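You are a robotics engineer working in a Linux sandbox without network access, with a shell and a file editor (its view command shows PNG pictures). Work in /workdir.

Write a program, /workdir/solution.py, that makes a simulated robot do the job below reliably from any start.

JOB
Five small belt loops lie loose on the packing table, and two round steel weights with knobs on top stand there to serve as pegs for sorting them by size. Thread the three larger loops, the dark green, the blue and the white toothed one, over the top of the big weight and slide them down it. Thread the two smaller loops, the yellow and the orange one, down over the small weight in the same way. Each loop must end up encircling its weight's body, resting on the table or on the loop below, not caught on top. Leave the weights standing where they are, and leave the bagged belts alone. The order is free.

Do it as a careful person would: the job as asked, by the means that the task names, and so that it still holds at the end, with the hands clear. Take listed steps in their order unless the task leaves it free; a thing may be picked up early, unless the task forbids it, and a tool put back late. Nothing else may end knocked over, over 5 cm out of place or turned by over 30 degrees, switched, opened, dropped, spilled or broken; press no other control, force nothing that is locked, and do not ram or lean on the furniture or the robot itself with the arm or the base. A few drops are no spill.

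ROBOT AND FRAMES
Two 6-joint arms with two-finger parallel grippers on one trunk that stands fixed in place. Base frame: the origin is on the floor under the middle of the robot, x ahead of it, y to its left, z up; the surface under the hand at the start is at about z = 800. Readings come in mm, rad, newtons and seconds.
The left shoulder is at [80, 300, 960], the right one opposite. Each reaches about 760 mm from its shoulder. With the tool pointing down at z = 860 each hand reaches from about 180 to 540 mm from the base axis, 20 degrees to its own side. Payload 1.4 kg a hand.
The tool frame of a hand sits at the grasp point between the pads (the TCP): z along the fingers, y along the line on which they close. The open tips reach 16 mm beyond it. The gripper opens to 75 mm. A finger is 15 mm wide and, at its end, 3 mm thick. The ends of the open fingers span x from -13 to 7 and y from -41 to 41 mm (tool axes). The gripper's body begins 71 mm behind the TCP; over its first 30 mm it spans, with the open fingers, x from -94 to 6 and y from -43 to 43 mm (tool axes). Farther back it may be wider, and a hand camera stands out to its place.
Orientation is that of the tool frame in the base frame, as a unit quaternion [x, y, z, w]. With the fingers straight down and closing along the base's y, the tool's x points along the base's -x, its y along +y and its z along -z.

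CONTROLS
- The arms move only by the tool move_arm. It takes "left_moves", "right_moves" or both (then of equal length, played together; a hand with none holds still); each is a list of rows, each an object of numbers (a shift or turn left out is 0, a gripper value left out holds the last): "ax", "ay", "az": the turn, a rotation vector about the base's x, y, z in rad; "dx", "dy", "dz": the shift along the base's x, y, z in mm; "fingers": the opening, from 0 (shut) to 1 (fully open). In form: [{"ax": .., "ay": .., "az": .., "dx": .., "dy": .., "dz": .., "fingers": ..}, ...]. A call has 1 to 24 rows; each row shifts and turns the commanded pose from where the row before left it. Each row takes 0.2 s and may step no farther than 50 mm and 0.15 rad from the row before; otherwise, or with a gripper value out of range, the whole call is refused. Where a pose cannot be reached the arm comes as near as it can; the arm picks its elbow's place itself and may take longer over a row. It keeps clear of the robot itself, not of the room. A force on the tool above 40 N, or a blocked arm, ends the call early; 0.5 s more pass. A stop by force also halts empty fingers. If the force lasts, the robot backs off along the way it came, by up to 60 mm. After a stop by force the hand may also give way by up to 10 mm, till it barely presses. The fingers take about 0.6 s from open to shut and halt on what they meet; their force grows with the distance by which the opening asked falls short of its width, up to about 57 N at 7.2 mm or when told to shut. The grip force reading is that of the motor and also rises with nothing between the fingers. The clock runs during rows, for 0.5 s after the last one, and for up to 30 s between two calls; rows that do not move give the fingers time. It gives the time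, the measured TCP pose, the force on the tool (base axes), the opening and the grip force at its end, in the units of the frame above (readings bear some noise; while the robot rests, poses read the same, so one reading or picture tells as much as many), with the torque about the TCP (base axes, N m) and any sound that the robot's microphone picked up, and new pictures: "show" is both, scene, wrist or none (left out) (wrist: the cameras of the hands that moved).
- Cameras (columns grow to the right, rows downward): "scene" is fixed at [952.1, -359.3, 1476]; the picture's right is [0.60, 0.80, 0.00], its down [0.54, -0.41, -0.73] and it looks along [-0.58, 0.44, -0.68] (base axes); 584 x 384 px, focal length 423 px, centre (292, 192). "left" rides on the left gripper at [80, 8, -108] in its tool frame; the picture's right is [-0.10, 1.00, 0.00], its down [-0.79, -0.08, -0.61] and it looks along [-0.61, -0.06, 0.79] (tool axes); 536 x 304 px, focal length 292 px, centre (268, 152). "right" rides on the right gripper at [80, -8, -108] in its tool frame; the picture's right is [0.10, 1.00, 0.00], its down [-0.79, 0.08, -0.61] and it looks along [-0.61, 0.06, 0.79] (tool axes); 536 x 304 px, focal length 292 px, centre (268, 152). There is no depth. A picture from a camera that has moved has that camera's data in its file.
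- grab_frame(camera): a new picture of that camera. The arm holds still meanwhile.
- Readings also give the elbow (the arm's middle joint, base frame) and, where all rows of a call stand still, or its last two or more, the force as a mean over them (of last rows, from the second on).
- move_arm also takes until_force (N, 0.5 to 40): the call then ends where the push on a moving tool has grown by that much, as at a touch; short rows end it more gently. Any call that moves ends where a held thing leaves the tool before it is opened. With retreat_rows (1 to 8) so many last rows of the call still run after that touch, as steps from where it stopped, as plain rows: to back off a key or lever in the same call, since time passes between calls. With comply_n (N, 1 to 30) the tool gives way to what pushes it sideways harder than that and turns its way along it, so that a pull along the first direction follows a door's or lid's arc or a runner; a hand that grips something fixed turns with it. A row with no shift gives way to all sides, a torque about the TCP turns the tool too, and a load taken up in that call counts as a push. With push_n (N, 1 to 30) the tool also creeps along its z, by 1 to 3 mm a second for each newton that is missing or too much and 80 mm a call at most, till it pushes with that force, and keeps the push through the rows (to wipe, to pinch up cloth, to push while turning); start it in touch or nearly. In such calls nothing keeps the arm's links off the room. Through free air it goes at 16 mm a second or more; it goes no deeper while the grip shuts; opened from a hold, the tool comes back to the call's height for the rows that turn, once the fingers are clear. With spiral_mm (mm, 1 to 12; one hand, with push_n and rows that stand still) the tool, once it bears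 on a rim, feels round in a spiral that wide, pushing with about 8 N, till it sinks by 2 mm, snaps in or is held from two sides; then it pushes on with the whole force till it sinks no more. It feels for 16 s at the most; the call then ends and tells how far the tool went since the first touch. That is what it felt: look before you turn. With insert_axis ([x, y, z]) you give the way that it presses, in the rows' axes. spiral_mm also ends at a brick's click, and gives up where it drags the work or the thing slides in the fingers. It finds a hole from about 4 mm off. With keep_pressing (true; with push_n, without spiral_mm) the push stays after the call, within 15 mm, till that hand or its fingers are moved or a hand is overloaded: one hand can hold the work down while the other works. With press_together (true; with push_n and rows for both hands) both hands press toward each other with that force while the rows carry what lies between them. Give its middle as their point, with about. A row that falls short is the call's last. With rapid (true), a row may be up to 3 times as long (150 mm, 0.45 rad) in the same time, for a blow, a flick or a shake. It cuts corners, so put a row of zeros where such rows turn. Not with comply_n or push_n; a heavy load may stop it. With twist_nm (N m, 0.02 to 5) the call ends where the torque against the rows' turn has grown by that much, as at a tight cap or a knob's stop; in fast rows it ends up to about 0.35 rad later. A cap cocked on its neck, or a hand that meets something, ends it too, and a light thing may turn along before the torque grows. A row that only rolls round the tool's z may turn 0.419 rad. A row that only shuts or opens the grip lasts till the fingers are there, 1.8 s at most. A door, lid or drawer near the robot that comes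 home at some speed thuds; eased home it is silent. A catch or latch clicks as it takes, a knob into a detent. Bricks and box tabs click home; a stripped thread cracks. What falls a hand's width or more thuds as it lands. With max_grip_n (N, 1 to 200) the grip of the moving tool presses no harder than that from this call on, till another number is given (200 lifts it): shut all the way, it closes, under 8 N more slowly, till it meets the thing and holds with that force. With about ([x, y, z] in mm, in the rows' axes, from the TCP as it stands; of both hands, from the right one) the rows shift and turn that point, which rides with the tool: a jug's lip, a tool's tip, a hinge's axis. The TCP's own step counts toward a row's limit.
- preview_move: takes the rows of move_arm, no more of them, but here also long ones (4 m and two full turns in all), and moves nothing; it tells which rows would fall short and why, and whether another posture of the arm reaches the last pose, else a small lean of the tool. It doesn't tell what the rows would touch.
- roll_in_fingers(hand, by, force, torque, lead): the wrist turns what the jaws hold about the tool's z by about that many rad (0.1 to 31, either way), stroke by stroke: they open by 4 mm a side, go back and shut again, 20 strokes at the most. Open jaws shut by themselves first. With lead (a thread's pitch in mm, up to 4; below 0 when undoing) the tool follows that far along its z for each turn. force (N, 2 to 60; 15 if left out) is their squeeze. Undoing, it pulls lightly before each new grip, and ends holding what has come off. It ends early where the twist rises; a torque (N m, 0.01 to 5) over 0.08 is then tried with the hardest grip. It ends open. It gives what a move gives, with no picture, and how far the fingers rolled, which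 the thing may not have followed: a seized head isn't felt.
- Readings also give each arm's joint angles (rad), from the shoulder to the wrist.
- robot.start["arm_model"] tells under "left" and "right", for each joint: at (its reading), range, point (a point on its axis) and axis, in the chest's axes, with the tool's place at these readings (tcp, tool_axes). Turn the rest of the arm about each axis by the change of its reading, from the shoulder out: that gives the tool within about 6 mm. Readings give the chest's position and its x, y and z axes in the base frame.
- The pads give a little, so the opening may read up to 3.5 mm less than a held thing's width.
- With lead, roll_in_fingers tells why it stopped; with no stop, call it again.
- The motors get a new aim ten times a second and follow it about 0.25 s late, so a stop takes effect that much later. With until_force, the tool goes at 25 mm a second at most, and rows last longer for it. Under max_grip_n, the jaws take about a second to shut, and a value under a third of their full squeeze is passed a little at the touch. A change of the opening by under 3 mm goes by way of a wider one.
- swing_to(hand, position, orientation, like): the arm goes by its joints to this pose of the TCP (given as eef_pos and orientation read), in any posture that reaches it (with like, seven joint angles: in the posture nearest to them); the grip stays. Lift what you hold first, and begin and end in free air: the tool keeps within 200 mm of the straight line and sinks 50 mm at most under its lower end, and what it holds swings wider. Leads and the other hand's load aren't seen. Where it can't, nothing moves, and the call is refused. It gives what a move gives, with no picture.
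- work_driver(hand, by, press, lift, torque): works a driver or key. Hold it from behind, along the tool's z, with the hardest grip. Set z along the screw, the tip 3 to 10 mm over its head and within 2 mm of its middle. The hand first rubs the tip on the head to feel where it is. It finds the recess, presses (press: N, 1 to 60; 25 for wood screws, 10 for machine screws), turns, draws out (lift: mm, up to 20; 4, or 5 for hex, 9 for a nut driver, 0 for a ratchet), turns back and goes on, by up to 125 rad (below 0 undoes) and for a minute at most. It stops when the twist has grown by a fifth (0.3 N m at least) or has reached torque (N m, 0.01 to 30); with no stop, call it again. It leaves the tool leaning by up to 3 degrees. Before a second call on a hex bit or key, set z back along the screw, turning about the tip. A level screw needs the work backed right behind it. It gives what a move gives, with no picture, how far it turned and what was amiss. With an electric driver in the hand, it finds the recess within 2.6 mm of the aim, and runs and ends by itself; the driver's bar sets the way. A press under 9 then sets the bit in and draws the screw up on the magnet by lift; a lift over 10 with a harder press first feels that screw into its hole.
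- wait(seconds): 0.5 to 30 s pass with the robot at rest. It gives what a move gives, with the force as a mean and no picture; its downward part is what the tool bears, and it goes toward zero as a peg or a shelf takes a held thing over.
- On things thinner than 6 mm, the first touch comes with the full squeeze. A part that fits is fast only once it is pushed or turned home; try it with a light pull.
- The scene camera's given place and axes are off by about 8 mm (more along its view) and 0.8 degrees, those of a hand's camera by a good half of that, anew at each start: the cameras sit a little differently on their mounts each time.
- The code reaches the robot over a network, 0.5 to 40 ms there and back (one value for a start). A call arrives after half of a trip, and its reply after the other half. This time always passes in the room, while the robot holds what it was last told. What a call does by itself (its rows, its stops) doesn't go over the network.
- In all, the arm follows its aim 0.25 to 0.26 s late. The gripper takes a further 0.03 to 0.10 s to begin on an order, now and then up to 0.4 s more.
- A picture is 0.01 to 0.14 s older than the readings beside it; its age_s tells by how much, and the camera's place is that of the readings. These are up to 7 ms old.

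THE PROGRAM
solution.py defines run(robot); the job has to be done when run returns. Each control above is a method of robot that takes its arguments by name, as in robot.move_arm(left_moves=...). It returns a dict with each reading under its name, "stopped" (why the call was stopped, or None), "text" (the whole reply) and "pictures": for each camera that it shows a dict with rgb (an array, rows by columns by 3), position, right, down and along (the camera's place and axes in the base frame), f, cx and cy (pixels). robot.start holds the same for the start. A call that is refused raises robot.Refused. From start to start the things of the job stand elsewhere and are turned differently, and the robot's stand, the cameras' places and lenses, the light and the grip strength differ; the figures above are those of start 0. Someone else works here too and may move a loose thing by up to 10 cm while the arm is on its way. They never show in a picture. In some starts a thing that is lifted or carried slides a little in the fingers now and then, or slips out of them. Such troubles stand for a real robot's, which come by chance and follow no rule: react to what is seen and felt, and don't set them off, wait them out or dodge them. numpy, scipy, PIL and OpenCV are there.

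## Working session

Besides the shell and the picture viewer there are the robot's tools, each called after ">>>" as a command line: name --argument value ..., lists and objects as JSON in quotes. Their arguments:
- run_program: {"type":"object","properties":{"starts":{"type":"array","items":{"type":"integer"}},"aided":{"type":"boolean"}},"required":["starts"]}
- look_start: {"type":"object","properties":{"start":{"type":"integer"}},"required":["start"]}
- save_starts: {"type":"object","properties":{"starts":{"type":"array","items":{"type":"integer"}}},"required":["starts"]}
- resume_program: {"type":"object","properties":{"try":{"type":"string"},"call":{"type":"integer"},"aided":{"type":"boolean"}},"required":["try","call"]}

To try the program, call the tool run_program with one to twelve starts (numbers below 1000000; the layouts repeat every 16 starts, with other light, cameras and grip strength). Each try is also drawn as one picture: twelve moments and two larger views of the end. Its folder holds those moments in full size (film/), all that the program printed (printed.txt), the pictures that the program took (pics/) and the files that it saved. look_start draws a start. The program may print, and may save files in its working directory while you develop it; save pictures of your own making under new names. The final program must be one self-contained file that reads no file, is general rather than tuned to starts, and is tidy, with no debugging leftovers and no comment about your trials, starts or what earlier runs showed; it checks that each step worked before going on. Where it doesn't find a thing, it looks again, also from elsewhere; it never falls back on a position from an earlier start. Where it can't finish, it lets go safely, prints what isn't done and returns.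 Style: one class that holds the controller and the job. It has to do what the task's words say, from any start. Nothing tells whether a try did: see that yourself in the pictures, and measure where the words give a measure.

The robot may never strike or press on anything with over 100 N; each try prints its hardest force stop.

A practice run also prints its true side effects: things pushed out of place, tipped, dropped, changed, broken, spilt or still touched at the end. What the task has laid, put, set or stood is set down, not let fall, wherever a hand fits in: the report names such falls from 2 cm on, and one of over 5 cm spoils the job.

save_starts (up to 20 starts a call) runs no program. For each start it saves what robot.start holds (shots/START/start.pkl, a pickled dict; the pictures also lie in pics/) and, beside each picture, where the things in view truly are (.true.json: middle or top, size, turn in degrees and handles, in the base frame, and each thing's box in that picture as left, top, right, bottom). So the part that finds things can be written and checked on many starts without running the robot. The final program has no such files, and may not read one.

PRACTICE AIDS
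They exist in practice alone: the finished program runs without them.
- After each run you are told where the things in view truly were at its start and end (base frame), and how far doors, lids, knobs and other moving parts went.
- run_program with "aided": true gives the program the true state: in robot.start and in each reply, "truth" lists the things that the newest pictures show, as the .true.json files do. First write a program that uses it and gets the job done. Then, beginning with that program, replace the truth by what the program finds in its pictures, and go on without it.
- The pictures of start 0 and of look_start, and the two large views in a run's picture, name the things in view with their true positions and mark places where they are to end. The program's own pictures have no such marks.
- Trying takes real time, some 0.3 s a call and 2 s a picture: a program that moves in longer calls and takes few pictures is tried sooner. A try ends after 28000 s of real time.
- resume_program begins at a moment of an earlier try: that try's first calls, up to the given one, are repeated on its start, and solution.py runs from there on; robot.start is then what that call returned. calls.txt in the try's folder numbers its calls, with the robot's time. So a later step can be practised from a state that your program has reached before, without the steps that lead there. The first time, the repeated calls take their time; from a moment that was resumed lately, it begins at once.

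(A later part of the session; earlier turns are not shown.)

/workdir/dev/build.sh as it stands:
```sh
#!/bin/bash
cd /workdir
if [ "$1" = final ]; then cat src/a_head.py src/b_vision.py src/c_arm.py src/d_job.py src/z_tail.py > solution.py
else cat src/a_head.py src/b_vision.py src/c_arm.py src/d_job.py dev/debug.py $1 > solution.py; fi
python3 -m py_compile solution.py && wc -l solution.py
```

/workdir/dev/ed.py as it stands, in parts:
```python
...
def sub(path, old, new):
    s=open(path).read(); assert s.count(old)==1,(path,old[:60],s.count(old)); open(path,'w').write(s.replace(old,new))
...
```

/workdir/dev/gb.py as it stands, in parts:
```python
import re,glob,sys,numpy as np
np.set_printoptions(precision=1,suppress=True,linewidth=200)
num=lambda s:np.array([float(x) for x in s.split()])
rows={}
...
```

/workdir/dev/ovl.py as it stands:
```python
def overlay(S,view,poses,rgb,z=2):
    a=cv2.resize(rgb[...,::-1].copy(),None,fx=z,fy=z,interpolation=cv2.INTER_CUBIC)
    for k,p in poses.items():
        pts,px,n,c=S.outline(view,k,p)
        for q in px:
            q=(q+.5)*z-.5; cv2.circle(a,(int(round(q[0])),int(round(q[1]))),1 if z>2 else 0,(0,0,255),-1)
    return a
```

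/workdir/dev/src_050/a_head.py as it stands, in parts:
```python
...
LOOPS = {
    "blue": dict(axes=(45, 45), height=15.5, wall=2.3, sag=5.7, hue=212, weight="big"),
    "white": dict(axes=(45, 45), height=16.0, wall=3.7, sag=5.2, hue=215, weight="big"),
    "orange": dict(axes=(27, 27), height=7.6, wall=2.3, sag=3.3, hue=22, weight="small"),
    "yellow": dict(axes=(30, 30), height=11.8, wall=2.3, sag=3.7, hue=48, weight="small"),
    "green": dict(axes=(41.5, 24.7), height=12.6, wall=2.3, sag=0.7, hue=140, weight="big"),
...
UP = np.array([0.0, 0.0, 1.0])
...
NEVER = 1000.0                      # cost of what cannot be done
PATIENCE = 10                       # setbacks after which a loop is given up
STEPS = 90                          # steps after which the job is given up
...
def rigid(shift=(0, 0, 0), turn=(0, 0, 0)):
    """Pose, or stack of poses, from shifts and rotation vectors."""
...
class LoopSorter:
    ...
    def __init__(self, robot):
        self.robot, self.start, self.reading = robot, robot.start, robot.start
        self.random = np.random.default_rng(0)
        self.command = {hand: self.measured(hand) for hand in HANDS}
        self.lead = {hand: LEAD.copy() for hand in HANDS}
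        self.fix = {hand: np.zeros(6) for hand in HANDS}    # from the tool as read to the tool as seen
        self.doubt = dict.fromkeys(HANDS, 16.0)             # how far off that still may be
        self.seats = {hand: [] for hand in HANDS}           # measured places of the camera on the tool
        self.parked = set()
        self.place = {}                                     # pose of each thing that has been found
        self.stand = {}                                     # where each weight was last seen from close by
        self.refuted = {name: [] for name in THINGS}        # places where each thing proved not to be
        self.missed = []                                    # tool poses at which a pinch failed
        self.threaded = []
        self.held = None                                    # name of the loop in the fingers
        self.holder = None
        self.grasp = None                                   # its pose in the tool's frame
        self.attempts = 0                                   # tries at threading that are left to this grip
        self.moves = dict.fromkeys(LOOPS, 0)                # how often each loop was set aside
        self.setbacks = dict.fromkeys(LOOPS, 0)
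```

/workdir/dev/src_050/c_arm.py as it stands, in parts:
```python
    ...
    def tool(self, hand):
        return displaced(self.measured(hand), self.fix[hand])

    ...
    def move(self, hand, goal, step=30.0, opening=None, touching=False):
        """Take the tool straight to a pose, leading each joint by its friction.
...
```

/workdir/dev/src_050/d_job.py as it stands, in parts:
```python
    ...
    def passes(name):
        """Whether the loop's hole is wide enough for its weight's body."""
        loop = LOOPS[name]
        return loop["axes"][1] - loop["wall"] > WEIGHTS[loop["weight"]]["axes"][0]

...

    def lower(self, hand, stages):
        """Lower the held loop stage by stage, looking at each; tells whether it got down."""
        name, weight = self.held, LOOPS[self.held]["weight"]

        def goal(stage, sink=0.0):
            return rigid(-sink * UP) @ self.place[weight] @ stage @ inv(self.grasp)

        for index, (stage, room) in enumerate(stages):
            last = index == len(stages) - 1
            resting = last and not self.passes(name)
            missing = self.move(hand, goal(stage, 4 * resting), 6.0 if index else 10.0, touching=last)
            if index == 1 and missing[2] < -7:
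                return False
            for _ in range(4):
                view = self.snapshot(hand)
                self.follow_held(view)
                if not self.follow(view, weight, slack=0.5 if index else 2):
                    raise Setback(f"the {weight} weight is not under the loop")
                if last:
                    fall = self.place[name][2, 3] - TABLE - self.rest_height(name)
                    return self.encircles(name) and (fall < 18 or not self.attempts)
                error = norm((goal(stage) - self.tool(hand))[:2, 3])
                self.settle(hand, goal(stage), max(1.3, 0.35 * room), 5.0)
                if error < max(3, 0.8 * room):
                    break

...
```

```bash
cd /workdir && sed -i 's/linewidth=200)/linewidth=200,threshold=100000)/' dev/gb.py && python3 dev/gb.py 035 036 037 039 042 043 045 046 050 051 054 | tail -97 | tr -s ' ' | paste - - | cut -c1-170
```

```text
[[ -1. 0.3 0.9 0.7 0.9 -0.5 0.8 2. 0. 6. 0. 120. ]	 [ -1.5 1.8 3.1 -0.5 0.1 0.5 0.5 -0.5 0. 6. 1. 132. ]
 [ -0.6 0.5 1. -0.3 -0.1 -0.5 1.5 0.7 0. 6. 0. 152. ]	 [ -1.5 0.4 1.2 0.4 -1.1 -0.4 -1.6 -4.8 0. 8. 0. 136. ]
 [ -0.9 -0.4 1.2 -0.8 -0.3 0.3 0. -0.7 0. 8. 0. 232. ]	 [ -0.6 -0.3 0.7 -0.8 0.3 -0.8 -0.4 0.6 0. 12. 1. 187. ]
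 [ -0.9 -0.1 0.7 -0.1 0.4 0.9 0.2 2. 0. 18. 1. 160. ]	 [ -0.6 -0.2 1. 0.3 -0.6 0.2 0.3 2.2 0. 21. 0. 50. ]
 [ -0.8 0.5 0.9 0.2 -0.1 -0.1 -0.1 -0.4 0. 24. 0. 163. ]	 [ -0.6 -0.6 1.1 -0.5 0.1 -0.7 -0.6 3.1 0. 24. 0. 147. ]
 [ -2.6 -0.8 2.3 0.3 -0.4 0.3 -0.1 -3.5 0. 24. 0. 178. ]	 [ -0.8 -0.5 0.9 1.2 -0. -0.6 0.5 4.3 0. 24. 0. 131. ]
 [ -1.3 -1.5 1.1 0.4 -0.4 -0. -0.1 1. 0. 24. 0. 131. ]	 [ -0.9 -0.1 0.9 -0.1 1. -0.3 -0.5 2.4 0. 24. 0. 211. ]
 [ -1.1 -0.9 1.7 -0.1 -0.2 0.8 0.2 -0.3 0. 25. 0. 131. ]	 [ -0.4 -0.7 0.1 -0.7 -0. 0.5 0.4 0.9 0. 25. 0. 179. ]
 [ -1. 0.2 1.5 -0.2 -0. -0.6 0.1 1. 0. 25. 0. 167. ]	 [ -1.1 -0.1 1.3 0.4 0.7 -1. 0.5 1.5 0. 26. 0. 130. ]
 [ -0.3 0.4 1.1 0.4 -0.1 -0.5 0.4 3.6 0. 29. 0. 145. ]	 [ -0.2 0.2 1.1 0.5 0.3 1.6 -0.7 -11.7 1. 29. 0. 145. ]
 [ -1.3 0.3 1.4 0.6 -0.6 -0.6 1.8 -3.3 0. 30. 0. 155. ]	 [ -0.5 0. 1.1 -0.6 0.4 1.3 -2.6 -11. 1. 30. 0. 145. ]
 [ -2.4 0.4 2. -0.1 -0.4 0.6 -0.3 -1.9 0. 30. 0. 139. ]	 [ -0.5 0.1 0.7 -0.6 -0.1 0.6 -0.2 0.9 0. 30. 0. 235. ]
 [ -3.8 -1.1 2.3 0.6 0. 1. 0.2 -9.8 1. 30. 0. 317. ]	 [ -0.6 0.8 1.2 0.9 -0.3 0.4 1. 0.7 0. 30. 0. 28. ]
 [ -0.7 0.7 1.4 -0.2 -0.1 -0.6 1.1 -4.3 0. 30. 0. 316. ]	 [ -0.7 -0.3 0.1 0.5 0.5 -0.9 -0.5 3.5 0. 30. 0. 146. ]
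 [ -0.4 0.2 0.2 0.6 0.4 -0.5 1.4 0. 0. 30. 0. 172. ]	 [ -0.8 0.5 0.9 -0.5 -1.1 0.6 0.9 3.2 0. 30. 0. 145. ]
 [ -2.3 -1. 0.6 -0.7 -0.5 0.1 0.7 2.3 0. 30. 0. 317. ]	 [ -0.3 0.5 1. 0.9 -0.4 1. 2. 0.6 0. 31. 0. 140. ]
 [ 0.2 -0.1 0.7 -0.5 0.4 -0.3 0.8 0.7 0. 31. 0. 135. ]	 [ -2.3 0.2 2.1 -0.3 -0.2 0.3 1.5 1.5 0. 31. 0. 139. ]
 [ 0.2 -0.1 -0.4 0.4 -0.7 -1.1 0.5 4.4 0. 31. 0. 183. ]	 [ -0.3 0.1 -0.2 1.2 -0.4 1.6 -0.4 -6.3 0. 31. 0. 150. ]
 [ -0.1 0.1 -0.6 1.3 -0.3 -0.5 0. -3.4 0. 31. 0. 190. ]	 [ -1.8 -0. 0.9 -0.6 -0.4 1. 0.7 0.1 0. 32. 0. 412. ]
 [ -1.6 -0.9 0.9 -1.1 -0.2 -0.3 -0.2 -5. 0. 32. 0. 14. ]	 [ -0.9 0.1 1.2 -0.7 -0.1 -0.3 0.8 1.5 0. 33. 0. 145. ]
 [ -0.6 0.4 0. -0. -0.6 -0.8 0.2 -0.6 0. 34. 0. 189. ]	 [ -2.4 -0.4 1.4 0.8 0.1 0.5 -0.9 -0.4 0. 34. 0. 151. ]
 [ -0.4 -0.1 0.4 -0.8 -0.3 -0.3 -0.1 0. 0. 34. 0. 141. ]	 [ -3.4 0. 2.1 -0.8 0.6 0.2 -0.5 0.4 0. 34. 0. 176. ]
 [ -0.8 0.2 1.3 -0.3 0.9 -0.7 -0.8 4. 0. 34. 0. 177. ]	 [ -3.6 -0.9 1.8 -0. 0.5 1. 0.5 -1.3 0. 34. 0. 48. ]
 [ -0.6 -0.3 1.2 -0.6 -0.5 -0.2 1.5 -11.2 1. 34. 0. 177. ]	 [ -1.5 -1.2 1.2 -0.6 -0.3 0.3 -0.2 -0.7 0. 34. 0. 138. ]
 [ -0.6 -0.3 1.3 0.7 0.8 2.1 -0.2 -12.5 1. 34. 0. 177. ]	 [ 0. 0. -0.5 -0.9 0.5 -0.6 0.6 -1.5 0. 34. 1. 193. ]
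 [ -0.9 0.3 1. 1. 0.2 -0. 0.4 -0.8 0. 35. 0. 224. ]	 [ -1.6 0.1 0.7 -0.3 -0.4 2.9 -0.7 -13.7 1. 35. 1. 167. ]
 [ -0.1 -0.3 0.5 -1. 0.6 0.2 0.1 -0.7 0. 35. 0. 149. ]	 [ -0.4 -0.7 0.8 0.1 -0.2 -0.3 -0.3 0.9 0. 35. 0. 135. ]
 [ -1.2 -0.5 0.1 -0.4 0.5 0.2 1.3 2.9 0. 35. 0. 231. ]	 [ 0.3 0.2 -0.2 0.1 -0.4 0.7 -0. 1.5 0. 35. 0. 230. ]
 [ -1.4 -0.3 0.8 0.5 -0.2 1.4 0.4 -7.7 1. 36. 1. 167. ]	 [ -1.7 -0.6 1.3 -0.1 1.2 0.7 0.9 -1.8 0. 36. 0. 173. ]
 [ -0.7 0.5 1.1 -0.3 -0.2 0.4 -0.7 0.3 0. 36. 0. 134. ]	 [ -1.2 -0.5 1. -0.4 -0.1 -0.4 0.3 1.2 0. 36. 0. 134. ]
 [ -1.6 -0.2 0.8 0.3 -1. 2.1 -0.2 -13.5 1. 36. 1. 167. ]	 [ -1.6 -0.7 1.1 -0.1 -0. -0.4 0.4 0.6 0. 36. 0. 208. ]
 [ -0.6 0.2 0.2 -0.6 0. 1.9 -0.1 -3.3 0. 36. 0. 181. ]	 [ 0.5 0.2 0.3 -0. -0.9 -1.4 0.3 7.7 0. 36. 0. 180. ]
 [ -1.7 0. 0.9 -0.2 0.3 0. -0.7 1. 0. 36. 0. 208. ]	 [ -1.2 -0.4 0.5 0.2 0.3 -0.9 -0.1 3. 0. 37. 0. 414. ]
 [ -2. -0.3 1.3 -0.6 0.4 1.6 -0.9 -3.4 0. 38. 0. 144. ]	 [ -0.2 -0. 0.7 -0.3 1. -1.2 -0. 5.4 0. 38. 0. 148. ]
 [ -0.1 -0.3 -0.2 -0.5 1.2 0.4 0.6 -1.1 0. 39. 0. 142. ]	 [ -0.5 0.4 0.7 -0.5 0.5 0.4 -0.3 -0.2 0. 39. 0. 133. ]
 [ 1.1 -0.6 -0.2 -0.7 0.6 0.1 -0.2 -2.3 0. 39. 0. 174. ]	 [ 0. 0.4 0.7 -0.9 -0.1 0.2 0.8 1.6 0. 39. 0. 182. ]
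 [ -2. -0.3 0.6 -0.1 0.8 -0.5 -0.3 2. 0. 40. 0. 119. ]	 [ 0.2 -0.1 0.6 0.3 1.1 -0.2 1.2 0.6 0. 41. 0. 501. ]
 [ 0.8 -0.7 0.2 0.3 -0.6 -0.6 1.3 -4.3 0. 41. 0. 154. ]	 [ -0.7 -0.5 0.3 -0.9 0.1 -0. 0.7 0.8 0. 41. 0. 137. ]
 [ -0.6 -0.1 0.9 -0.9 -0.7 -0. -0.8 -0.5 0. 42. 0. 234. ]	 [ -1.2 0.1 0.6 -0.7 0.9 -1.4 -0.1 3.4 0. 43. 0. 137. ]
 [ 1.1 0.1 -0.4 0.1 -0. 4.9 -0.3 -13.2 1. 44. 0. 506. ]	 [ 1.6 -0.4 0.1 0.6 -0.7 -0.1 1.2 0.6 0. 44. 0. 506. ]
 [ 1.5 0.4 0.6 -0.5 0.9 4.7 -1.1 -13.2 1. 44. 0. 506. ]	 [ -0. -0.3 0.3 0.8 -0.1 -0.2 -0.9 0.4 0. 45. 0. 143. ]
 [ 2.1 -0. -0.1 0.2 0.9 -1.7 0.2 2.6 0. 45. 0. 505. ]	 [ 1.6 0.5 -0.3 -0.1 -0.2 3.8 1.4 -12. 1. 45. 0. 505. ]
 [ 2. 0.6 0.1 0.6 -0.6 3.5 1.3 -12. 1. 46. 0. 233. ]	 [ 1.5 0.3 -0.4 0.6 0.2 -1.4 -0.1 1.9 0. 46. 0. 153. ]
 [ 2.6 1.1 -0.8 0.8 -0.1 4.1 -0.4 -13.5 1. 47. 0. 511. ]	 [ 1.5 0.4 0.4 0. -0.1 -0.2 0.3 0.4 0. 47. 0. 233. ]
 [ 2.8 0.9 -1. -0.4 0.2 -2.3 0.5 3.2 0. 47. 0. 511. ]	 [ 1.6 0. 0. 0.5 0.5 4.4 0.2 -13. 1. 48. 0. 143. ]
 [ 2.2 0.3 -0.3 -0. 0.9 -1.5 -0.3 2.2 0. 48. 0. 143. ]	 [ 1.4 0.2 -0.2 -0.4 -0. 0.4 0.1 -1. 0. 50. 0. 409. ]
 [ 2.7 -0.6 -0.3 -0.7 -0.8 6.7 -0.8 -13. 1. 51. 0. 154. ]	 [ 3.1 1.2 -0.2 -0.3 0.1 -1.1 0.9 3. 0. 51. 0. 175. ]
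 [ 2.9 0.5 -0.2 0.1 -0.3 4.9 -0.3 -12.9 1. 51. 0. 175. ]	 [ 3.8 -0.8 -0.3 -0.5 -0.1 6.6 -0.9 -13.2 1. 51. 0. 154. ]
 [ 2.6 1.4 -0.3 -1.1 -0.7 4. 1.5 -12.7 1. 51. 0. 175. ]]	
```

```bash
cd /workdir && cat >> dev/gb.py <<'E'
print('BYLEAN')
for n,r in rows.items():
    r=np.array(r); r=r[np.abs(r[:,0])<10]
    for lo,hi in ((0,20),(20,28),(28,33),(33,38),(38,43),(43,48),(48,60)):
        q=r[(r[:,9]>=lo)&(r[:,9]<hi)]
        if len(q): print(n,lo,hi,len(q),q[:,:3].mean(0),q[:,:3].std(0),int(q[:,8].sum()))
E
python3 dev/gb.py 035 036 037 039 042 043 045 046 050 051 054 | sed -n '/BYLEAN/,$p'; cat dev/vw.py | head -40; grep -n "match v" runs/054_start511/trace.txt | sed -n '/^2[12][0-9]/p' | cut -c1-150
```

```text
BYLEAN
blue 0 20 5 [-0.7 -0.2  1.2] [0.4 0.6 0.5] 0
blue 20 28 16 [-0.6 -0.1  0.5] [0.3 0.4 0.3] 0
blue 28 33 13 [-0.4  0.   0.2] [0.4 0.4 0.4] 0
blue 33 38 23 [-0.6 -0.   0.2] [0.4 0.4 0.3] 0
blue 38 43 14 [-0.3  0.1  0.1] [0.4 0.4 0.4] 0
blue 43 48 8 [-0.6  0.2  0.2] [0.4 0.3 0.4] 0
blue 48 60 1 [-0.4  0.5  0. ] [0. 0. 0.] 0
white 0 20 10 [-0.6 -0.1  1.3] [0.6 0.5 0.5] 0
white 20 28 19 [-0.6  0.1  0.4] [0.5 0.4 0.5] 0
white 28 33 14 [-0.5 -0.1  0.3] [0.5 0.3 0.5] 3
white 33 38 23 [-0.6 -0.1  0.4] [0.5 0.4 0.4] 0
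white 38 43 11 [-1.1 -0.2  0.5] [1.5 0.9 0.6] 0
white 43 48 5 [-0.6  0.3  0.4] [0.4 0.2 0.1] 0
orange 0 20 53 [ 0.4  0.1 -0.3] [0.6 0.3 0.6] 0
orange 20 28 26 [ 1.  -0.  -0.5] [0.7 0.4 0.5] 0
orange 28 33 4 [ 1.5  0.  -0.5] [0.3 0.4 0.2] 0
orange 33 38 6 [ 0.6  0.4 -0.4] [1.2 0.6 0.7] 0
orange 38 43 3 [ 1.3  0.1 -0.5] [0.2 0.5 0.1] 0
orange 48 60 3 [ 7.3 -2.7 -1.1] [0.8 0.1 0.1] 0
yellow 0 20 43 [0.  0.3 0.2] [1.4 0.6 1.8] 0
yellow 20 28 23 [-0.4  0.1  0.4] [1.1 0.6 0.8] 0
yellow 28 33 5 [-0.3  0.2  0.1] [0.8 0.6 0.6] 0
yellow 33 38 7 [-1.1  0.7  0.8] [1.8 0.6 1.2] 1
yellow 38 43 2 [ 0.  -0.1  0.3] [0.5 0.2 0.1] 0
yellow 43 48 1 [ 3.2 -0.9 -0.7] [0. 0. 0.] 0
green 0 20 7 [-1.   0.3  1.3] [0.3 0.7 0.8] 0
green 20 28 11 [-1.  -0.4  1.2] [0.6 0.5 0.5] 0
green 28 33 21 [-1.   0.1  0.9] [1.  0.5 0.7] 3
green 33 38 27 [-1.1 -0.2  0.8] [0.9 0.4 0.6] 5
green 38 43 11 [-0.4 -0.2  0.5] [0.9 0.3 0.4] 0
green 43 48 12 [ 1.4  0.3 -0.1] [1.  0.4 0.5] 5
green 48 60 8 [ 2.6  0.3 -0.2] [0.7 0.7 0.1] 5
import sys,pickle
sys.path.insert(0,'.'); exec(''.join(open('src/%s.py'%n).read() for n in ('a_head','b_vision'))+open('dev/ovl.py').read())
V=pickle.load(open(glob_dir+'/views.pkl','rb')) if 0 else None
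import glob
d=sorted(glob.glob('runs/%s'%sys.argv[1].replace(':','_start') if ':' in sys.argv[1] else 'runs/%s*'%sys.argv[1]))[0]; V=pickle.load(open(d+'/views.pkl','rb')); ims=[]
z=2 if len(sys.argv)<=4 else 1.4
for n in sys.argv[2:]:
    e=V[int(n)-1]; S=LoopSorter.__new__(LoopSorter); S.align=lambda v:0; S.opening=lambda h:e['opening']; S.tool=S.measured=lambda h:np.eye(4)
    v=S.view(e['pic'],e['hand']); a=cv2.resize(e['pic']['rgb'][...,::-1].copy(),None,fx=z,fy=z,interpolation=cv2.INTER_CUBIC)
    best={}
    for m in e['matches']:
        if m['name'] not in best or m['share']>best[m['name']]['share']: best[m['name']]=m
    for m in best.values():
        v['pose']=m['cam']; v['tool']=m['tool']; S.place=m['place']
        for q in S.outline(v,m['name'],m['pose'])[1]:
            q=(q+.5)*z-.5; cv2.circle(a,(int(round(q[0])),int(round(q[1]))),1,(0,0,255) if m['share']>.42 else (255,0,255),-1)
    cv2.putText(a,'v'+n+' '+' '.join('%s %.2f'%(k,m['share']) for k,m in best.items()),(4,a.shape[0]-8),0,.5,(0,255,255),1); ims.append(a)
H=max(a.shape[0] for a in ims); W=max(a.shape[1] for a in ims)
ims=[np.pad(a,((0,H-a.shape[0]),(0,W-a.shape[1]),(0,0))) for a in ims]
c=1 if z==2 else 2
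while len(ims)%c: ims.append(ims[0]*0)
cv2.imwrite('view/s.png',np.vstack([np.hstack(ims[i:i+c]) for i in range(0,len(ims),c)]))
212:137 213.4    match v44 green 0.84 [ 0.2 -0.4  0.2] [ 0.  -0.3 -0.7] n 69 sp 5.0
213:137 213.4    match v44 big 0.76 [-3.4  1.7  6.1] [ 0.1  0.2 -0. ] n 195 sp 18.0
219:141 219.0    match v45 green 0.83 [-0.2 -0.1 -0.1] [-0.2 -0.  -0.3] n 69 sp 5.0
220:141 219.0    match v45 big 0.84 [-0.1  4.2 -5.3] [ 0.2 -1.2  0. ] n 191 sp 7.1
226:146 224.1    match v46 green 0.83 [-0.1  0.2  0. ] [0.1 0.2 0. ] n 69 sp 5.0
227:146 224.1    match v46 big 0.80 [-0.1  1.3 -0. ] [ 0. -0. -0.] n 181 sp 4.1
```

```bash
cd /workdir && python3 dev/vw.py 054:511 46 && python3 - <<'E'
import cv2
a=cv2.imread('/workdir/view/s.png'); print(a.shape)
cv2.imwrite('/workdir/view/s.png',cv2.resize(a[0:400,400:950],None,fx=2.4,fy=2.4,interpolation=cv2.INTER_CUBIC))
E
```

```text
(608, 1072, 3)
```

View /workdir/view/s.png

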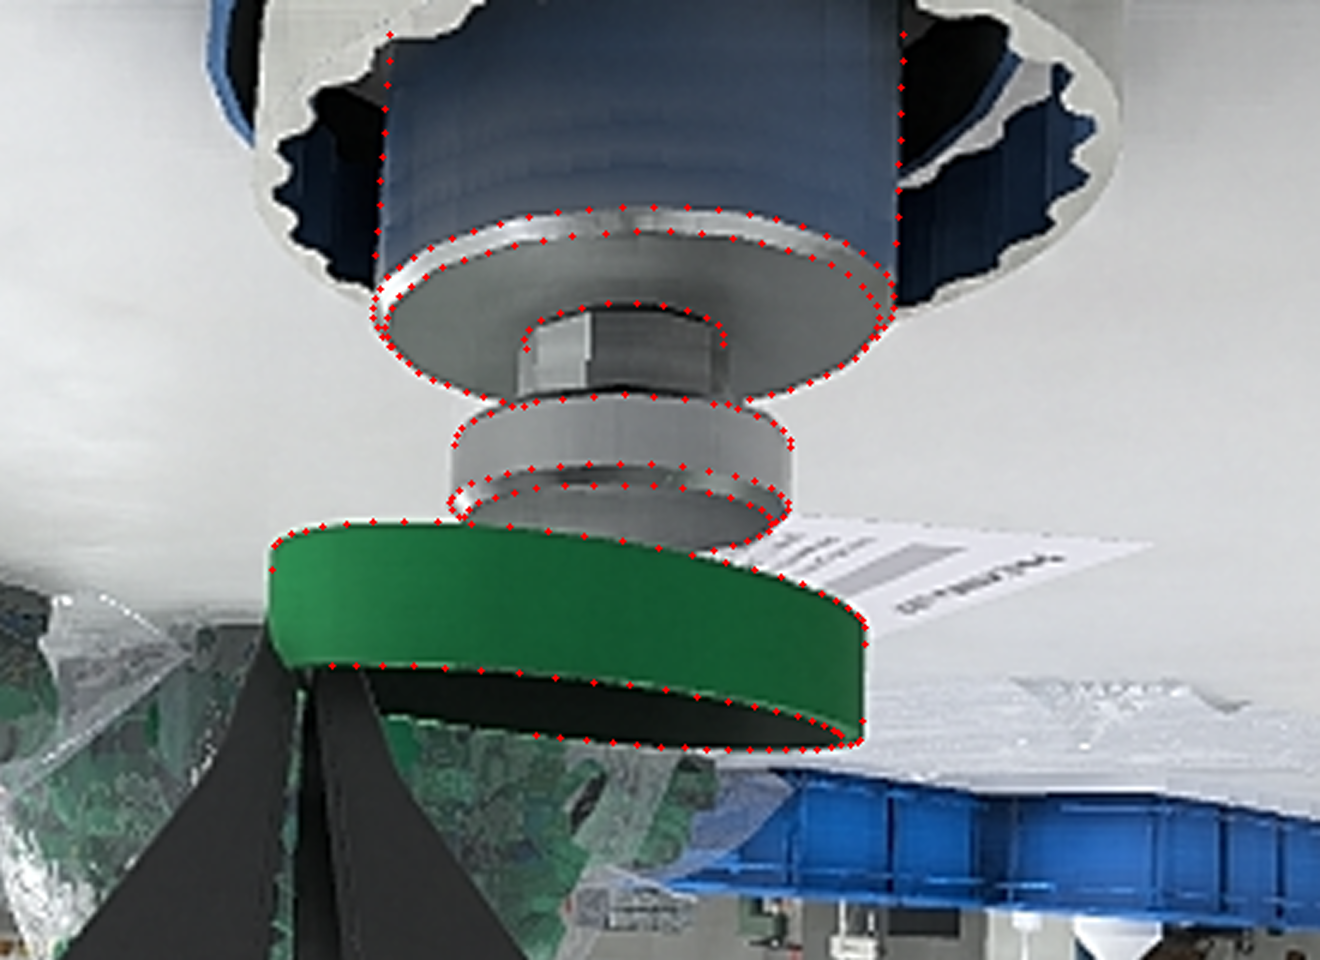

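```bash
cd /workdir && cat dev/ed.py && python3 - <<'E'
exec(open('dev/ed.py').read())
sub(A,'''PATIENCE = 10 ''','''AIMS = (0.0, -2.0, 2.0)             # pictures tell least about distance, so new tries aim nearer or farther
PATIENCE = 12 ''')
sub(D,'''    def lower(self, hand, stages):
        """Lower the held loop stage by stage, looking at each; tells whether it got down."""
        name, weight = self.held, LOOPS[self.held]["weight"]

        def goal(stage, sink=0.0):
            return rigid(-sink * UP) @ self.place[weight] @ stage @ inv(self.grasp)

        for index, (stage, room) in enumerate(stages):
            last = index == len(stages) - 1
            resting = last and not self.passes(name)
            missing = self.move(hand, goal(stage, 4 * resting), 6.0 if index else 10.0, touching=last)
            if index == 1 and missing[2] < -7:
                return False
''','''    def enter(self, hand, goal):
        """Lower the held loop past the top of its weight; tells whether it went in.

        Friction alone may keep the tool short of its goal, but then it follows a further step.
        """
        lead = self.lead[hand]
        missing = self.move(hand, goal, step=6.0)[2]
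        if missing > -7 or self.move(hand, rigid(-6 * UP) @ goal, step=6.0, touching=True)[2] > missing - 3:
            return True
        self.lead[hand] = lead
        return False

    def lower(self, hand, stages):
        """Lower the held loop stage by stage, looking at each; tells whether it got down."""
        name, weight = self.held, LOOPS[self.held]["weight"]
        aim = AIMS[self.catches[name] % len(AIMS)] * np.cross(self.tool(hand)[:3, 1], UP)

        def goal(stage, sink=0.0):
            return rigid(aim - sink * UP) @ self.place[weight] @ stage @ inv(self.grasp)

        for index, (stage, room) in enumerate(stages):
            last = index == len(stages) - 1
            if index == 0:
                self.move(hand, goal(stage), step=10.0)
            elif last:
                self.move(hand, goal(stage, 0 if self.passes(name) else 4), step=6.0, touching=True)
            elif not self.enter(hand, goal(stage)):
                self.catches[name] += 1
                return False
''')
sub(A,'''        self.setbacks = dict.fromkeys(LOOPS, 0)
''','''        self.catches = dict.fromkeys(LOOPS, 0)              # how often each caught on top of its weight
        self.setbacks = dict.fromkeys(LOOPS, 0)
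''')
E
awk 'length>110' src/*.py; grep -n "PATIENCE\|AIMS" src/*.py
```

```text
A,B,C,D=['/workdir/src/'+n for n in ('a_head.py','b_vision.py','c_arm.py','d_job.py')]
def sub(path, old, new):
    s=open(path).read(); assert s.count(old)==1,(path,old[:60],s.count(old)); open(path,'w').write(s.replace(old,new))
def method(path, name, new):
    import re
    s=open(path).read(); i=s.index('    def %s('%name)
    m=re.search(r'\n\n(    def |    @static|    # ---)|\Z', s[i:]); j=i+m.start()
    open(path,'w').write(s[:i]+new.strip('\n')+(s[j:] if j<len(s) else '\n'))
src/a_head.py:47:AIMS = (0.0, -2.0, 2.0)             # pictures tell least about distance, so new tries aim nearer or farther
src/a_head.py:48:PATIENCE = 12                       # setbacks after which a loop is given up
src/d_job.py:427:        aim = AIMS[self.catches[name] % len(AIMS)] * np.cross(self.tool(hand)[:3, 1], UP)
src/d_job.py:541:            waiting = [name for name in LOOPS if name not in self.threaded and self.setbacks[name] < PATIENCE]
```

```bash
cd /workdir && python3 - <<'E'
exec(open('dev/ed.py').read())
sub(A,'''AIMS = (0.0, -2.0, 2.0)             # pictures tell least about distance, so new tries aim nearer or farther
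''','''AIMS = (0.0, -2.0, 2.0)             # pictures tell least about distance: new tries aim nearer, then farther
''')
E
dev/build.sh
```

```text
1223 solution.py
```

>>> run_program --starts '[505,511,506,154,175,143,167,177]' --aided true

```text
start 505: the program ran to its end; ended at 271 s after 172 calls; force stops 0; side effects: none; picture: runs/055_start505/film.png
truly, at the start (base frame, mm): 60 mm flat belt middle [581.0, 111.0, 806.0], turned -148.0 degrees; check weight middle [605.0, 237.0, 819.0], turned -44.0 degrees; 54 mm flat belt middle [469.0, 342.0, 804.0], turned -47.0 degrees; 90 mm timing belt middle [499.0, 4.0, 808.0], turned 164.0 degrees; check weight middle [606.0, -30.0, 833.0], turned 74.0 degrees; 90 mm flat belt middle [459.0, -124.0, 808.0], turned 170.0 degrees; green belt middle [698.0, -137.0, 806.0], turned -115.0 degrees
truly, at the end (base frame, mm): 60 mm flat belt middle [607.0, 234.0, 814.0], turned -127.0 degrees; check weight middle [606.0, 230.0, 819.0], turned -44.0 degrees; 54 mm flat belt middle [605.0, 234.0, 804.0], turned -51.0 degrees; 90 mm timing belt middle [602.0, -28.0, 824.0], turned 159.0 degrees; check weight middle [606.0, -30.0, 833.0], turned 74.0 degrees; 90 mm flat belt middle [599.0, -28.0, 808.0], turned 159.0 degrees; green belt middle [607.0, -30.0, 850.0], turned -99.0 degrees
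Setback: the green loop caught on the big weight.
Done: the blue loop lies round the body of the big weight.
Done: the white loop lies round the body of the big weight.
Done: the orange loop lies round the body of the small weight.
Done: the yellow loop lies round the body of the small weight.
Not done in full: the green loop lies round the neck of the big weight, on its shoulder. Its hole is narrower than the body.

start 511: the program ran to its end; ended at 254 s after 166 calls; force stops 0; side effects: none; picture: runs/055_start511/film.png
truly, at the start (base frame, mm): 60 mm flat belt middle [388.0, 111.0, 806.0], turned -130.0 degrees; check weight middle [490.0, 223.0, 819.0], turned 2.0 degrees; 54 mm flat belt middle [415.0, 240.0, 804.0], turned 99.0 degrees; 90 mm timing belt middle [444.0, 7.0, 808.0], turned -166.0 degrees; check weight middle [574.0, 38.0, 833.0], turned 135.0 degrees; 90 mm flat belt middle [439.0, -139.0, 808.0], turned 169.0 degrees; green belt middle [702.0, -144.0, 806.0], turned 62.0 degrees; packing list middle [790.0, 330.0, 800.0], its own corners [[736.0, 213.0, 800.0], [918.0, 318.0, 801.0], [844.0, 447.0, 800.0], [662.0, 342.0, 800.0]], 100% lying open; bag of belts middle [751.0, -512.0, 890.0], turned 93.0 degrees
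truly, at the end (base frame, mm): 60 mm flat belt middle [490.0, 232.0, 814.0], turned -107.0 degrees; check weight middle [491.0, 226.0, 819.0], turned 1.0 degrees; 54 mm flat belt middle [491.0, 223.0, 804.0], turned 105.0 degrees; 90 mm timing belt middle [568.0, 38.0, 824.0], turned -161.0 degrees; check weight middle [574.0, 39.0, 833.0], turned 135.0 degrees; 90 mm flat belt middle [572.0, 32.0, 808.0], turned 169.0 degrees; green belt middle [576.0, 38.0, 850.0], turned 76.0 degrees
Setback: the green loop caught on the big weight.
Done: the blue loop lies round the body of the big weight.
Done: the white loop lies round the body of the big weight.
Done: the orange loop lies round the body of the small weight.
Done: the yellow loop lies round the body of the small weight.
Not done in full: the green loop lies round the neck of the big weight, on its shoulder. Its hole is narrower than the body.

start 506: the program ran to its end; ended at 274 s after 181 calls; force stops 0; side effects: none; picture: runs/055_start506/film.png
truly, at the start (base frame, mm): 60 mm flat belt middle [483.0, 44.0, 806.0], turned 32.0 degrees; check weight middle [590.0, 176.0, 819.0], turned -81.0 degrees; 54 mm flat belt middle [417.0, 225.0, 804.0], turned -140.0 degrees; 90 mm timing belt middle [490.0, -70.0, 808.0], turned -83.0 degrees; check weight middle [581.0, -89.0, 833.0], turned 178.0 degrees; 90 mm flat belt middle [501.0, -193.0, 808.0], turned -29.0 degrees; green belt middle [670.0, -154.0, 806.0], turned -6.0 degrees; packing list middle [790.0, 280.0, 800.0], its own corners [[736.0, 163.0, 800.0], [918.0, 268.0, 801.0], [844.0, 397.0, 800.0], [662.0, 292.0, 800.0]], 100% lying open
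truly, at the end (base frame, mm): 60 mm flat belt middle [589.0, 177.0, 813.0], turned 56.0 degrees; check weight middle [589.0, 171.0, 819.0], turned -82.0 degrees; 54 mm flat belt middle [587.0, 168.0, 804.0], turned -132.0 degrees; 90 mm timing belt middle [575.0, -88.0, 808.0], turned -79.0 degrees; check weight middle [581.0, -89.0, 833.0], turned 178.0 degrees; 90 mm flat belt middle [574.0, -87.0, 824.0], turned -18.0 degrees; green belt middle [582.0, -88.0, 850.0], turned -32.0 degrees
Setback: the green loop caught on the big weight.
Done: the blue loop lies round the body of the big weight.
Done: the white loop lies round the body of the big weight.
Done: the orange loop lies round the body of the small weight.
Done: the yellow loop lies round the body of the small weight.
Not done in full: the green loop lies round the neck of the big weight, on its shoulder. Its hole is narrower than the body.

start 154: the program ran to its end; ended at 285 s after 190 calls; force stops 0; side effects: none; picture: runs/055_start154/film.png
truly, at the start (base frame, mm): 60 mm flat belt middle [483.0, 44.0, 806.0], turned 32.0 degrees; check weight middle [590.0, 176.0, 819.0], turned -81.0 degrees; 54 mm flat belt middle [417.0, 225.0, 804.0], turned -140.0 degrees; 90 mm timing belt middle [490.0, -70.0, 808.0], turned -83.0 degrees; check weight middle [581.0, -89.0, 833.0], turned 178.0 degrees; 90 mm flat belt middle [501.0, -193.0, 808.0], turned -29.0 degrees; green belt middle [670.0, -154.0, 806.0], turned -6.0 degrees; packing list middle [790.0, 280.0, 800.0], its own corners [[736.0, 163.0, 800.0], [918.0, 268.0, 801.0], [844.0, 397.0, 800.0], [662.0, 292.0, 800.0]], 100% lying open
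truly, at the end (base frame, mm): 60 mm flat belt middle [590.0, 181.0, 814.0], turned 57.0 degrees; check weight middle [590.0, 174.0, 819.0], turned -81.0 degrees; 54 mm flat belt middle [589.0, 177.0, 804.0], turned -133.0 degrees; 90 mm timing belt middle [579.0, -95.0, 808.0], turned -97.0 degrees; check weight middle [581.0, -89.0, 833.0], turned 178.0 degrees; 90 mm flat belt middle [574.0, -88.0, 824.0], turned -18.0 degrees; green belt middle [583.0, -92.0, 850.0], turned -49.0 degrees
Done: the blue loop lies round the body of the big weight.
Done: the white loop lies round the body of the big weight.
Done: the orange loop lies round the body of the small weight.
Done: the yellow loop lies round the body of the small weight.
Not done in full: the green loop lies round the neck of the big weight, on its shoulder. Its hole is narrower than the body.

start 175: the program ran to its end; ended at 1035 s after 434 calls; force stops 0; side effects: belt bag was pushed out of place; check weight was pushed out of place; belt bag was to be left alone; picture: runs/055_start175/film.png
truly, at the start (base frame, mm): 60 mm flat belt middle [388.0, 111.0, 806.0], turned -130.0 degrees; check weight middle [490.0, 223.0, 819.0], turned 2.0 degrees; 54 mm flat belt middle [415.0, 240.0, 804.0], turned 99.0 degrees; 90 mm timing belt middle [444.0, 7.0, 808.0], turned -166.0 degrees; check weight middle [574.0, 38.0, 833.0], turned 135.0 degrees; 90 mm flat belt middle [439.0, -139.0, 808.0], turned 169.0 degrees; green belt middle [702.0, -144.0, 806.0], turned 62.0 degrees; packing list middle [790.0, 330.0, 800.0], its own corners [[736.0, 213.0, 800.0], [918.0, 318.0, 801.0], [844.0, 447.0, 800.0], [662.0, 342.0, 800.0]], 100% lying open; bag of belts middle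 [751.0, -512.0, 890.0], turned 93.0 degrees
truly, at the end (base frame, mm): 60 mm flat belt middle [388.0, 111.0, 806.0], turned -130.0 degrees; check weight middle [490.0, 223.0, 819.0], turned 2.0 degrees; 54 mm flat belt middle [558.0, 168.0, 804.0], turned 27.0 degrees; 90 mm timing belt middle [600.0, 115.0, 824.0], turned -132.0 degrees; check weight middle [598.0, 122.0, 833.0], turned 172.0 degrees; 90 mm flat belt middle [600.0, 118.0, 808.0], turned -134.0 degrees; green belt middle [598.0, 120.0, 850.0], turned 69.0 degrees
e yellow loop or its goal is out of reach.
Setback: the yellow loop or its goal is out of reach.
Setback: the yellow loop or its goal is out of reach.
Setback: the yellow loop or its goal is out of reach.
Setback: the yellow loop or its goal is out of reach.
Setback: the yellow loop or its goal is out of reach.
Setback: the yellow loop or its goal is out of reach.
Setback: the yellow loop or its goal is out of reach.
Setback: the yellow loop or its goal is out of reach.
Setback: the yellow loop or its goal is out of reach.
Setback: the yellow loop or its goal is out of reach.
Setback: the yellow loop or its goal is out of reach.
Setback: the big weight is out of reach with this grip.
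Setback: the green loop caught on the big weight.
Setback: something holds the left hand up.
Setback: the green loop caught on the big weight.
Setback: not round the big weight: blue, white.
Setback: the orange loop or its goal is out of reach.
Setback: the orange loop or its goal is out of reach.
Setback: the orange loop or its goal is out of reach.
Setback: the orange loop or its goal is out of reach.
Setback: the orange loop or its goal is out of reach.
Setback: the orange loop or its goal is out of reach.
Setback: the orange loop or its goal is out of reach.
Setback: the orange loop or its goal is out of reach.
Setback: the orange loop or its goal is out of reach.
Setback: the orange loop or its goal is out of reach.
Setback: the orange loop or its goal is out of reach.
Setback: the orange loop or its goal is out of reach.
Setback: the blue loop or its goal is out of reach.
Setback: the blue loop or its goal is out of reach.
Setback: the blue loop is not where it was.
Setback: the orange loop or its goal is out of reach.
Setback: the orange loop or its goal is out of reach.
Setback: the orange loop or its goal is out of reach.
Setback: the orange loop or its goal is out of reach.
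Setback: the orange loop or its goal is out of reach.
Setback: the orange loop or its goal is out of reach.
Setback: the orange loop or its goal is out of reach.
Setback: the orange loop or its goal is out of reach.
Setback: the orange loop or its goal is out of reach.
Not done: the blue loop is not on the big weight.
Not done: the white loop is not on the big weight.
Not done: the orange loop is not on the small weight.
Not done: the yellow loop is not on the small weight.
Not done in full: the green loop lies round the neck of the big weight, on its shoulder. Its hole is narrower than the body.

start 143: the program ran to its end; ended at 302 s after 196 calls; force stops 0; side effects: none; picture: runs/055_start143/film.png
truly, at the start (base frame, mm): 60 mm flat belt middle [388.0, 111.0, 806.0], turned -130.0 degrees; check weight middle [490.0, 223.0, 819.0], turned 2.0 degrees; 54 mm flat belt middle [415.0, 240.0, 804.0], turned 99.0 degrees; 90 mm timing belt middle [444.0, 7.0, 808.0], turned -166.0 degrees; check weight middle [574.0, 38.0, 833.0], turned 135.0 degrees; 90 mm flat belt middle [439.0, -139.0, 808.0], turned 169.0 degrees; green belt middle [702.0, -144.0, 806.0], turned 62.0 degrees; packing list middle [790.0, 330.0, 800.0], its own corners [[736.0, 213.0, 800.0], [918.0, 318.0, 801.0], [844.0, 447.0, 800.0], [662.0, 342.0, 800.0]], 100% lying open; bag of belts middle [751.0, -512.0, 890.0], turned 93.0 degrees
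truly, at the end (base frame, mm): 60 mm flat belt middle [490.0, 231.0, 814.0], turned -100.0 degrees; check weight middle [491.0, 226.0, 819.0], turned 3.0 degrees; 54 mm flat belt middle [489.0, 223.0, 804.0], turned 97.0 degrees; 90 mm timing belt middle [569.0, 34.0, 824.0], turned -161.0 degrees; check weight middle [574.0, 38.0, 833.0], turned 135.0 degrees; 90 mm flat belt middle [572.0, 31.0, 808.0], turned 171.0 degrees; green belt middle [575.0, 41.0, 850.0], turned 85.0 degrees
Setback: the white loop is not under the hand.
Setback: the orange loop caught on the small weight.
Setback: the green loop caught on the big weight.
Done: the blue loop lies round the body of the big weight.
Done: the white loop lies round the body of the big weight.
Done: the orange loop lies round the body of the small weight.
Done: the yellow loop lies round the body of the small weight.
Not done in full: the green loop lies round the neck of the big weight, on its shoulder. Its hole is narrower than the body.

start 167: the program ran to its end; ended at 252 s after 162 calls; force stops 0; side effects: none; picture: runs/055_start167/film.png
truly, at the start (base frame, mm): 60 mm flat belt middle [383.0, 90.0, 806.0], turned -113.0 degrees; check weight middle [466.0, 110.0, 819.0], turned 90.0 degrees; 54 mm flat belt middle [377.0, 322.0, 804.0], turned -71.0 degrees; 90 mm timing belt middle [412.0, -68.0, 808.0], turned 127.0 degrees; check weight middle [545.0, -40.0, 833.0], turned 98.0 degrees; 90 mm flat belt middle [432.0, -205.0, 808.0], turned 87.0 degrees; green belt middle [658.0, -166.0, 806.0], turned -148.0 degrees; packing list middle [740.0, 280.0, 800.0], its own corners [[686.0, 163.0, 800.0], [868.0, 268.0, 801.0], [794.0, 397.0, 800.0], [612.0,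 292.0, 800.0]], 100% lying open; bag of belts middle [701.0, -562.0, 890.0], turned 93.0 degrees
truly, at the end (base frame, mm): 60 mm flat belt middle [464.0, 109.0, 814.0], turned -87.0 degrees; check weight middle [468.0, 113.0, 819.0], turned 93.0 degrees; 54 mm flat belt middle [465.0, 110.0, 804.0], turned -136.0 degrees; 90 mm timing belt middle [540.0, -38.0, 824.0], turned 119.0 degrees; check weight middle [545.0, -40.0, 833.0], turned 98.0 degrees; 90 mm flat belt middle [543.0, -46.0, 808.0], turned 83.0 degrees; green belt middle [545.0, -40.0, 850.0], turned -96.0 degrees; bag of belts middle [701.0, -562.0, 890.0], turned 93.0 degrees
Setback: the yellow loop is not under the hand.
Done: the blue loop lies round the body of the big weight.
Done: the white loop lies round the body of the big weight.
Done: the orange loop lies round the body of the small weight.
Done: the yellow loop lies round the body of the small weight.
Not done in full: the green loop lies round the neck of the big weight, on its shoulder. Its hole is narrower than the body.

start 177: the program ran to its end; ended at 290 s after 186 calls; force stops 0; side effects: none; picture: runs/055_start177/film.png
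truly, at the start (base frame, mm): 60 mm flat belt middle [421.0, 39.0, 806.0], turned -113.0 degrees; check weight middle [570.0, 154.0, 819.0], turned 45.0 degrees; 54 mm flat belt middle [417.0, 187.0, 804.0], turned -151.0 degrees; 90 mm timing belt middle [481.0, -84.0, 808.0], turned 81.0 degrees; check weight middle [575.0, 0.0, 833.0], turned -15.0 degrees; 90 mm flat belt middle [454.0, -203.0, 808.0], turned 110.0 degrees; green belt middle [699.0, -123.0, 806.0], turned 17.0 degrees; packing list middle [790.0, 280.0, 800.0], its own corners [[736.0, 163.0, 800.0], [918.0, 268.0, 801.0], [844.0, 397.0, 800.0], [662.0, 292.0, 800.0]], 100% lying open
truly, at the end (base frame, mm): 60 mm flat belt middle [569.0, 153.0, 814.0], turned -82.0 degrees; check weight middle [570.0, 147.0, 819.0], turned 46.0 degrees; 54 mm flat belt middle [570.0, 151.0, 804.0], turned -153.0 degrees; 90 mm timing belt middle [568.0, 0.0, 824.0], turned 110.0 degrees; check weight middle [575.0, 0.0, 833.0], turned -15.0 degrees; 90 mm flat belt middle [573.0, -7.0, 808.0], turned 131.0 degrees; green belt middle [578.0, -2.0, 850.0], turned -40.0 degrees
Setback: the orange loop is not under the hand.
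Done: the blue loop lies round the body of the big weight.
Done: the white loop lies round the body of the big weight.
Done: the orange loop lies round the body of the small weight.
Done: the yellow loop lies round the body of the small weight.
Not done in full: the green loop lies round the neck of the big weight, on its shoulder. Its hole is narrower than the body.
```

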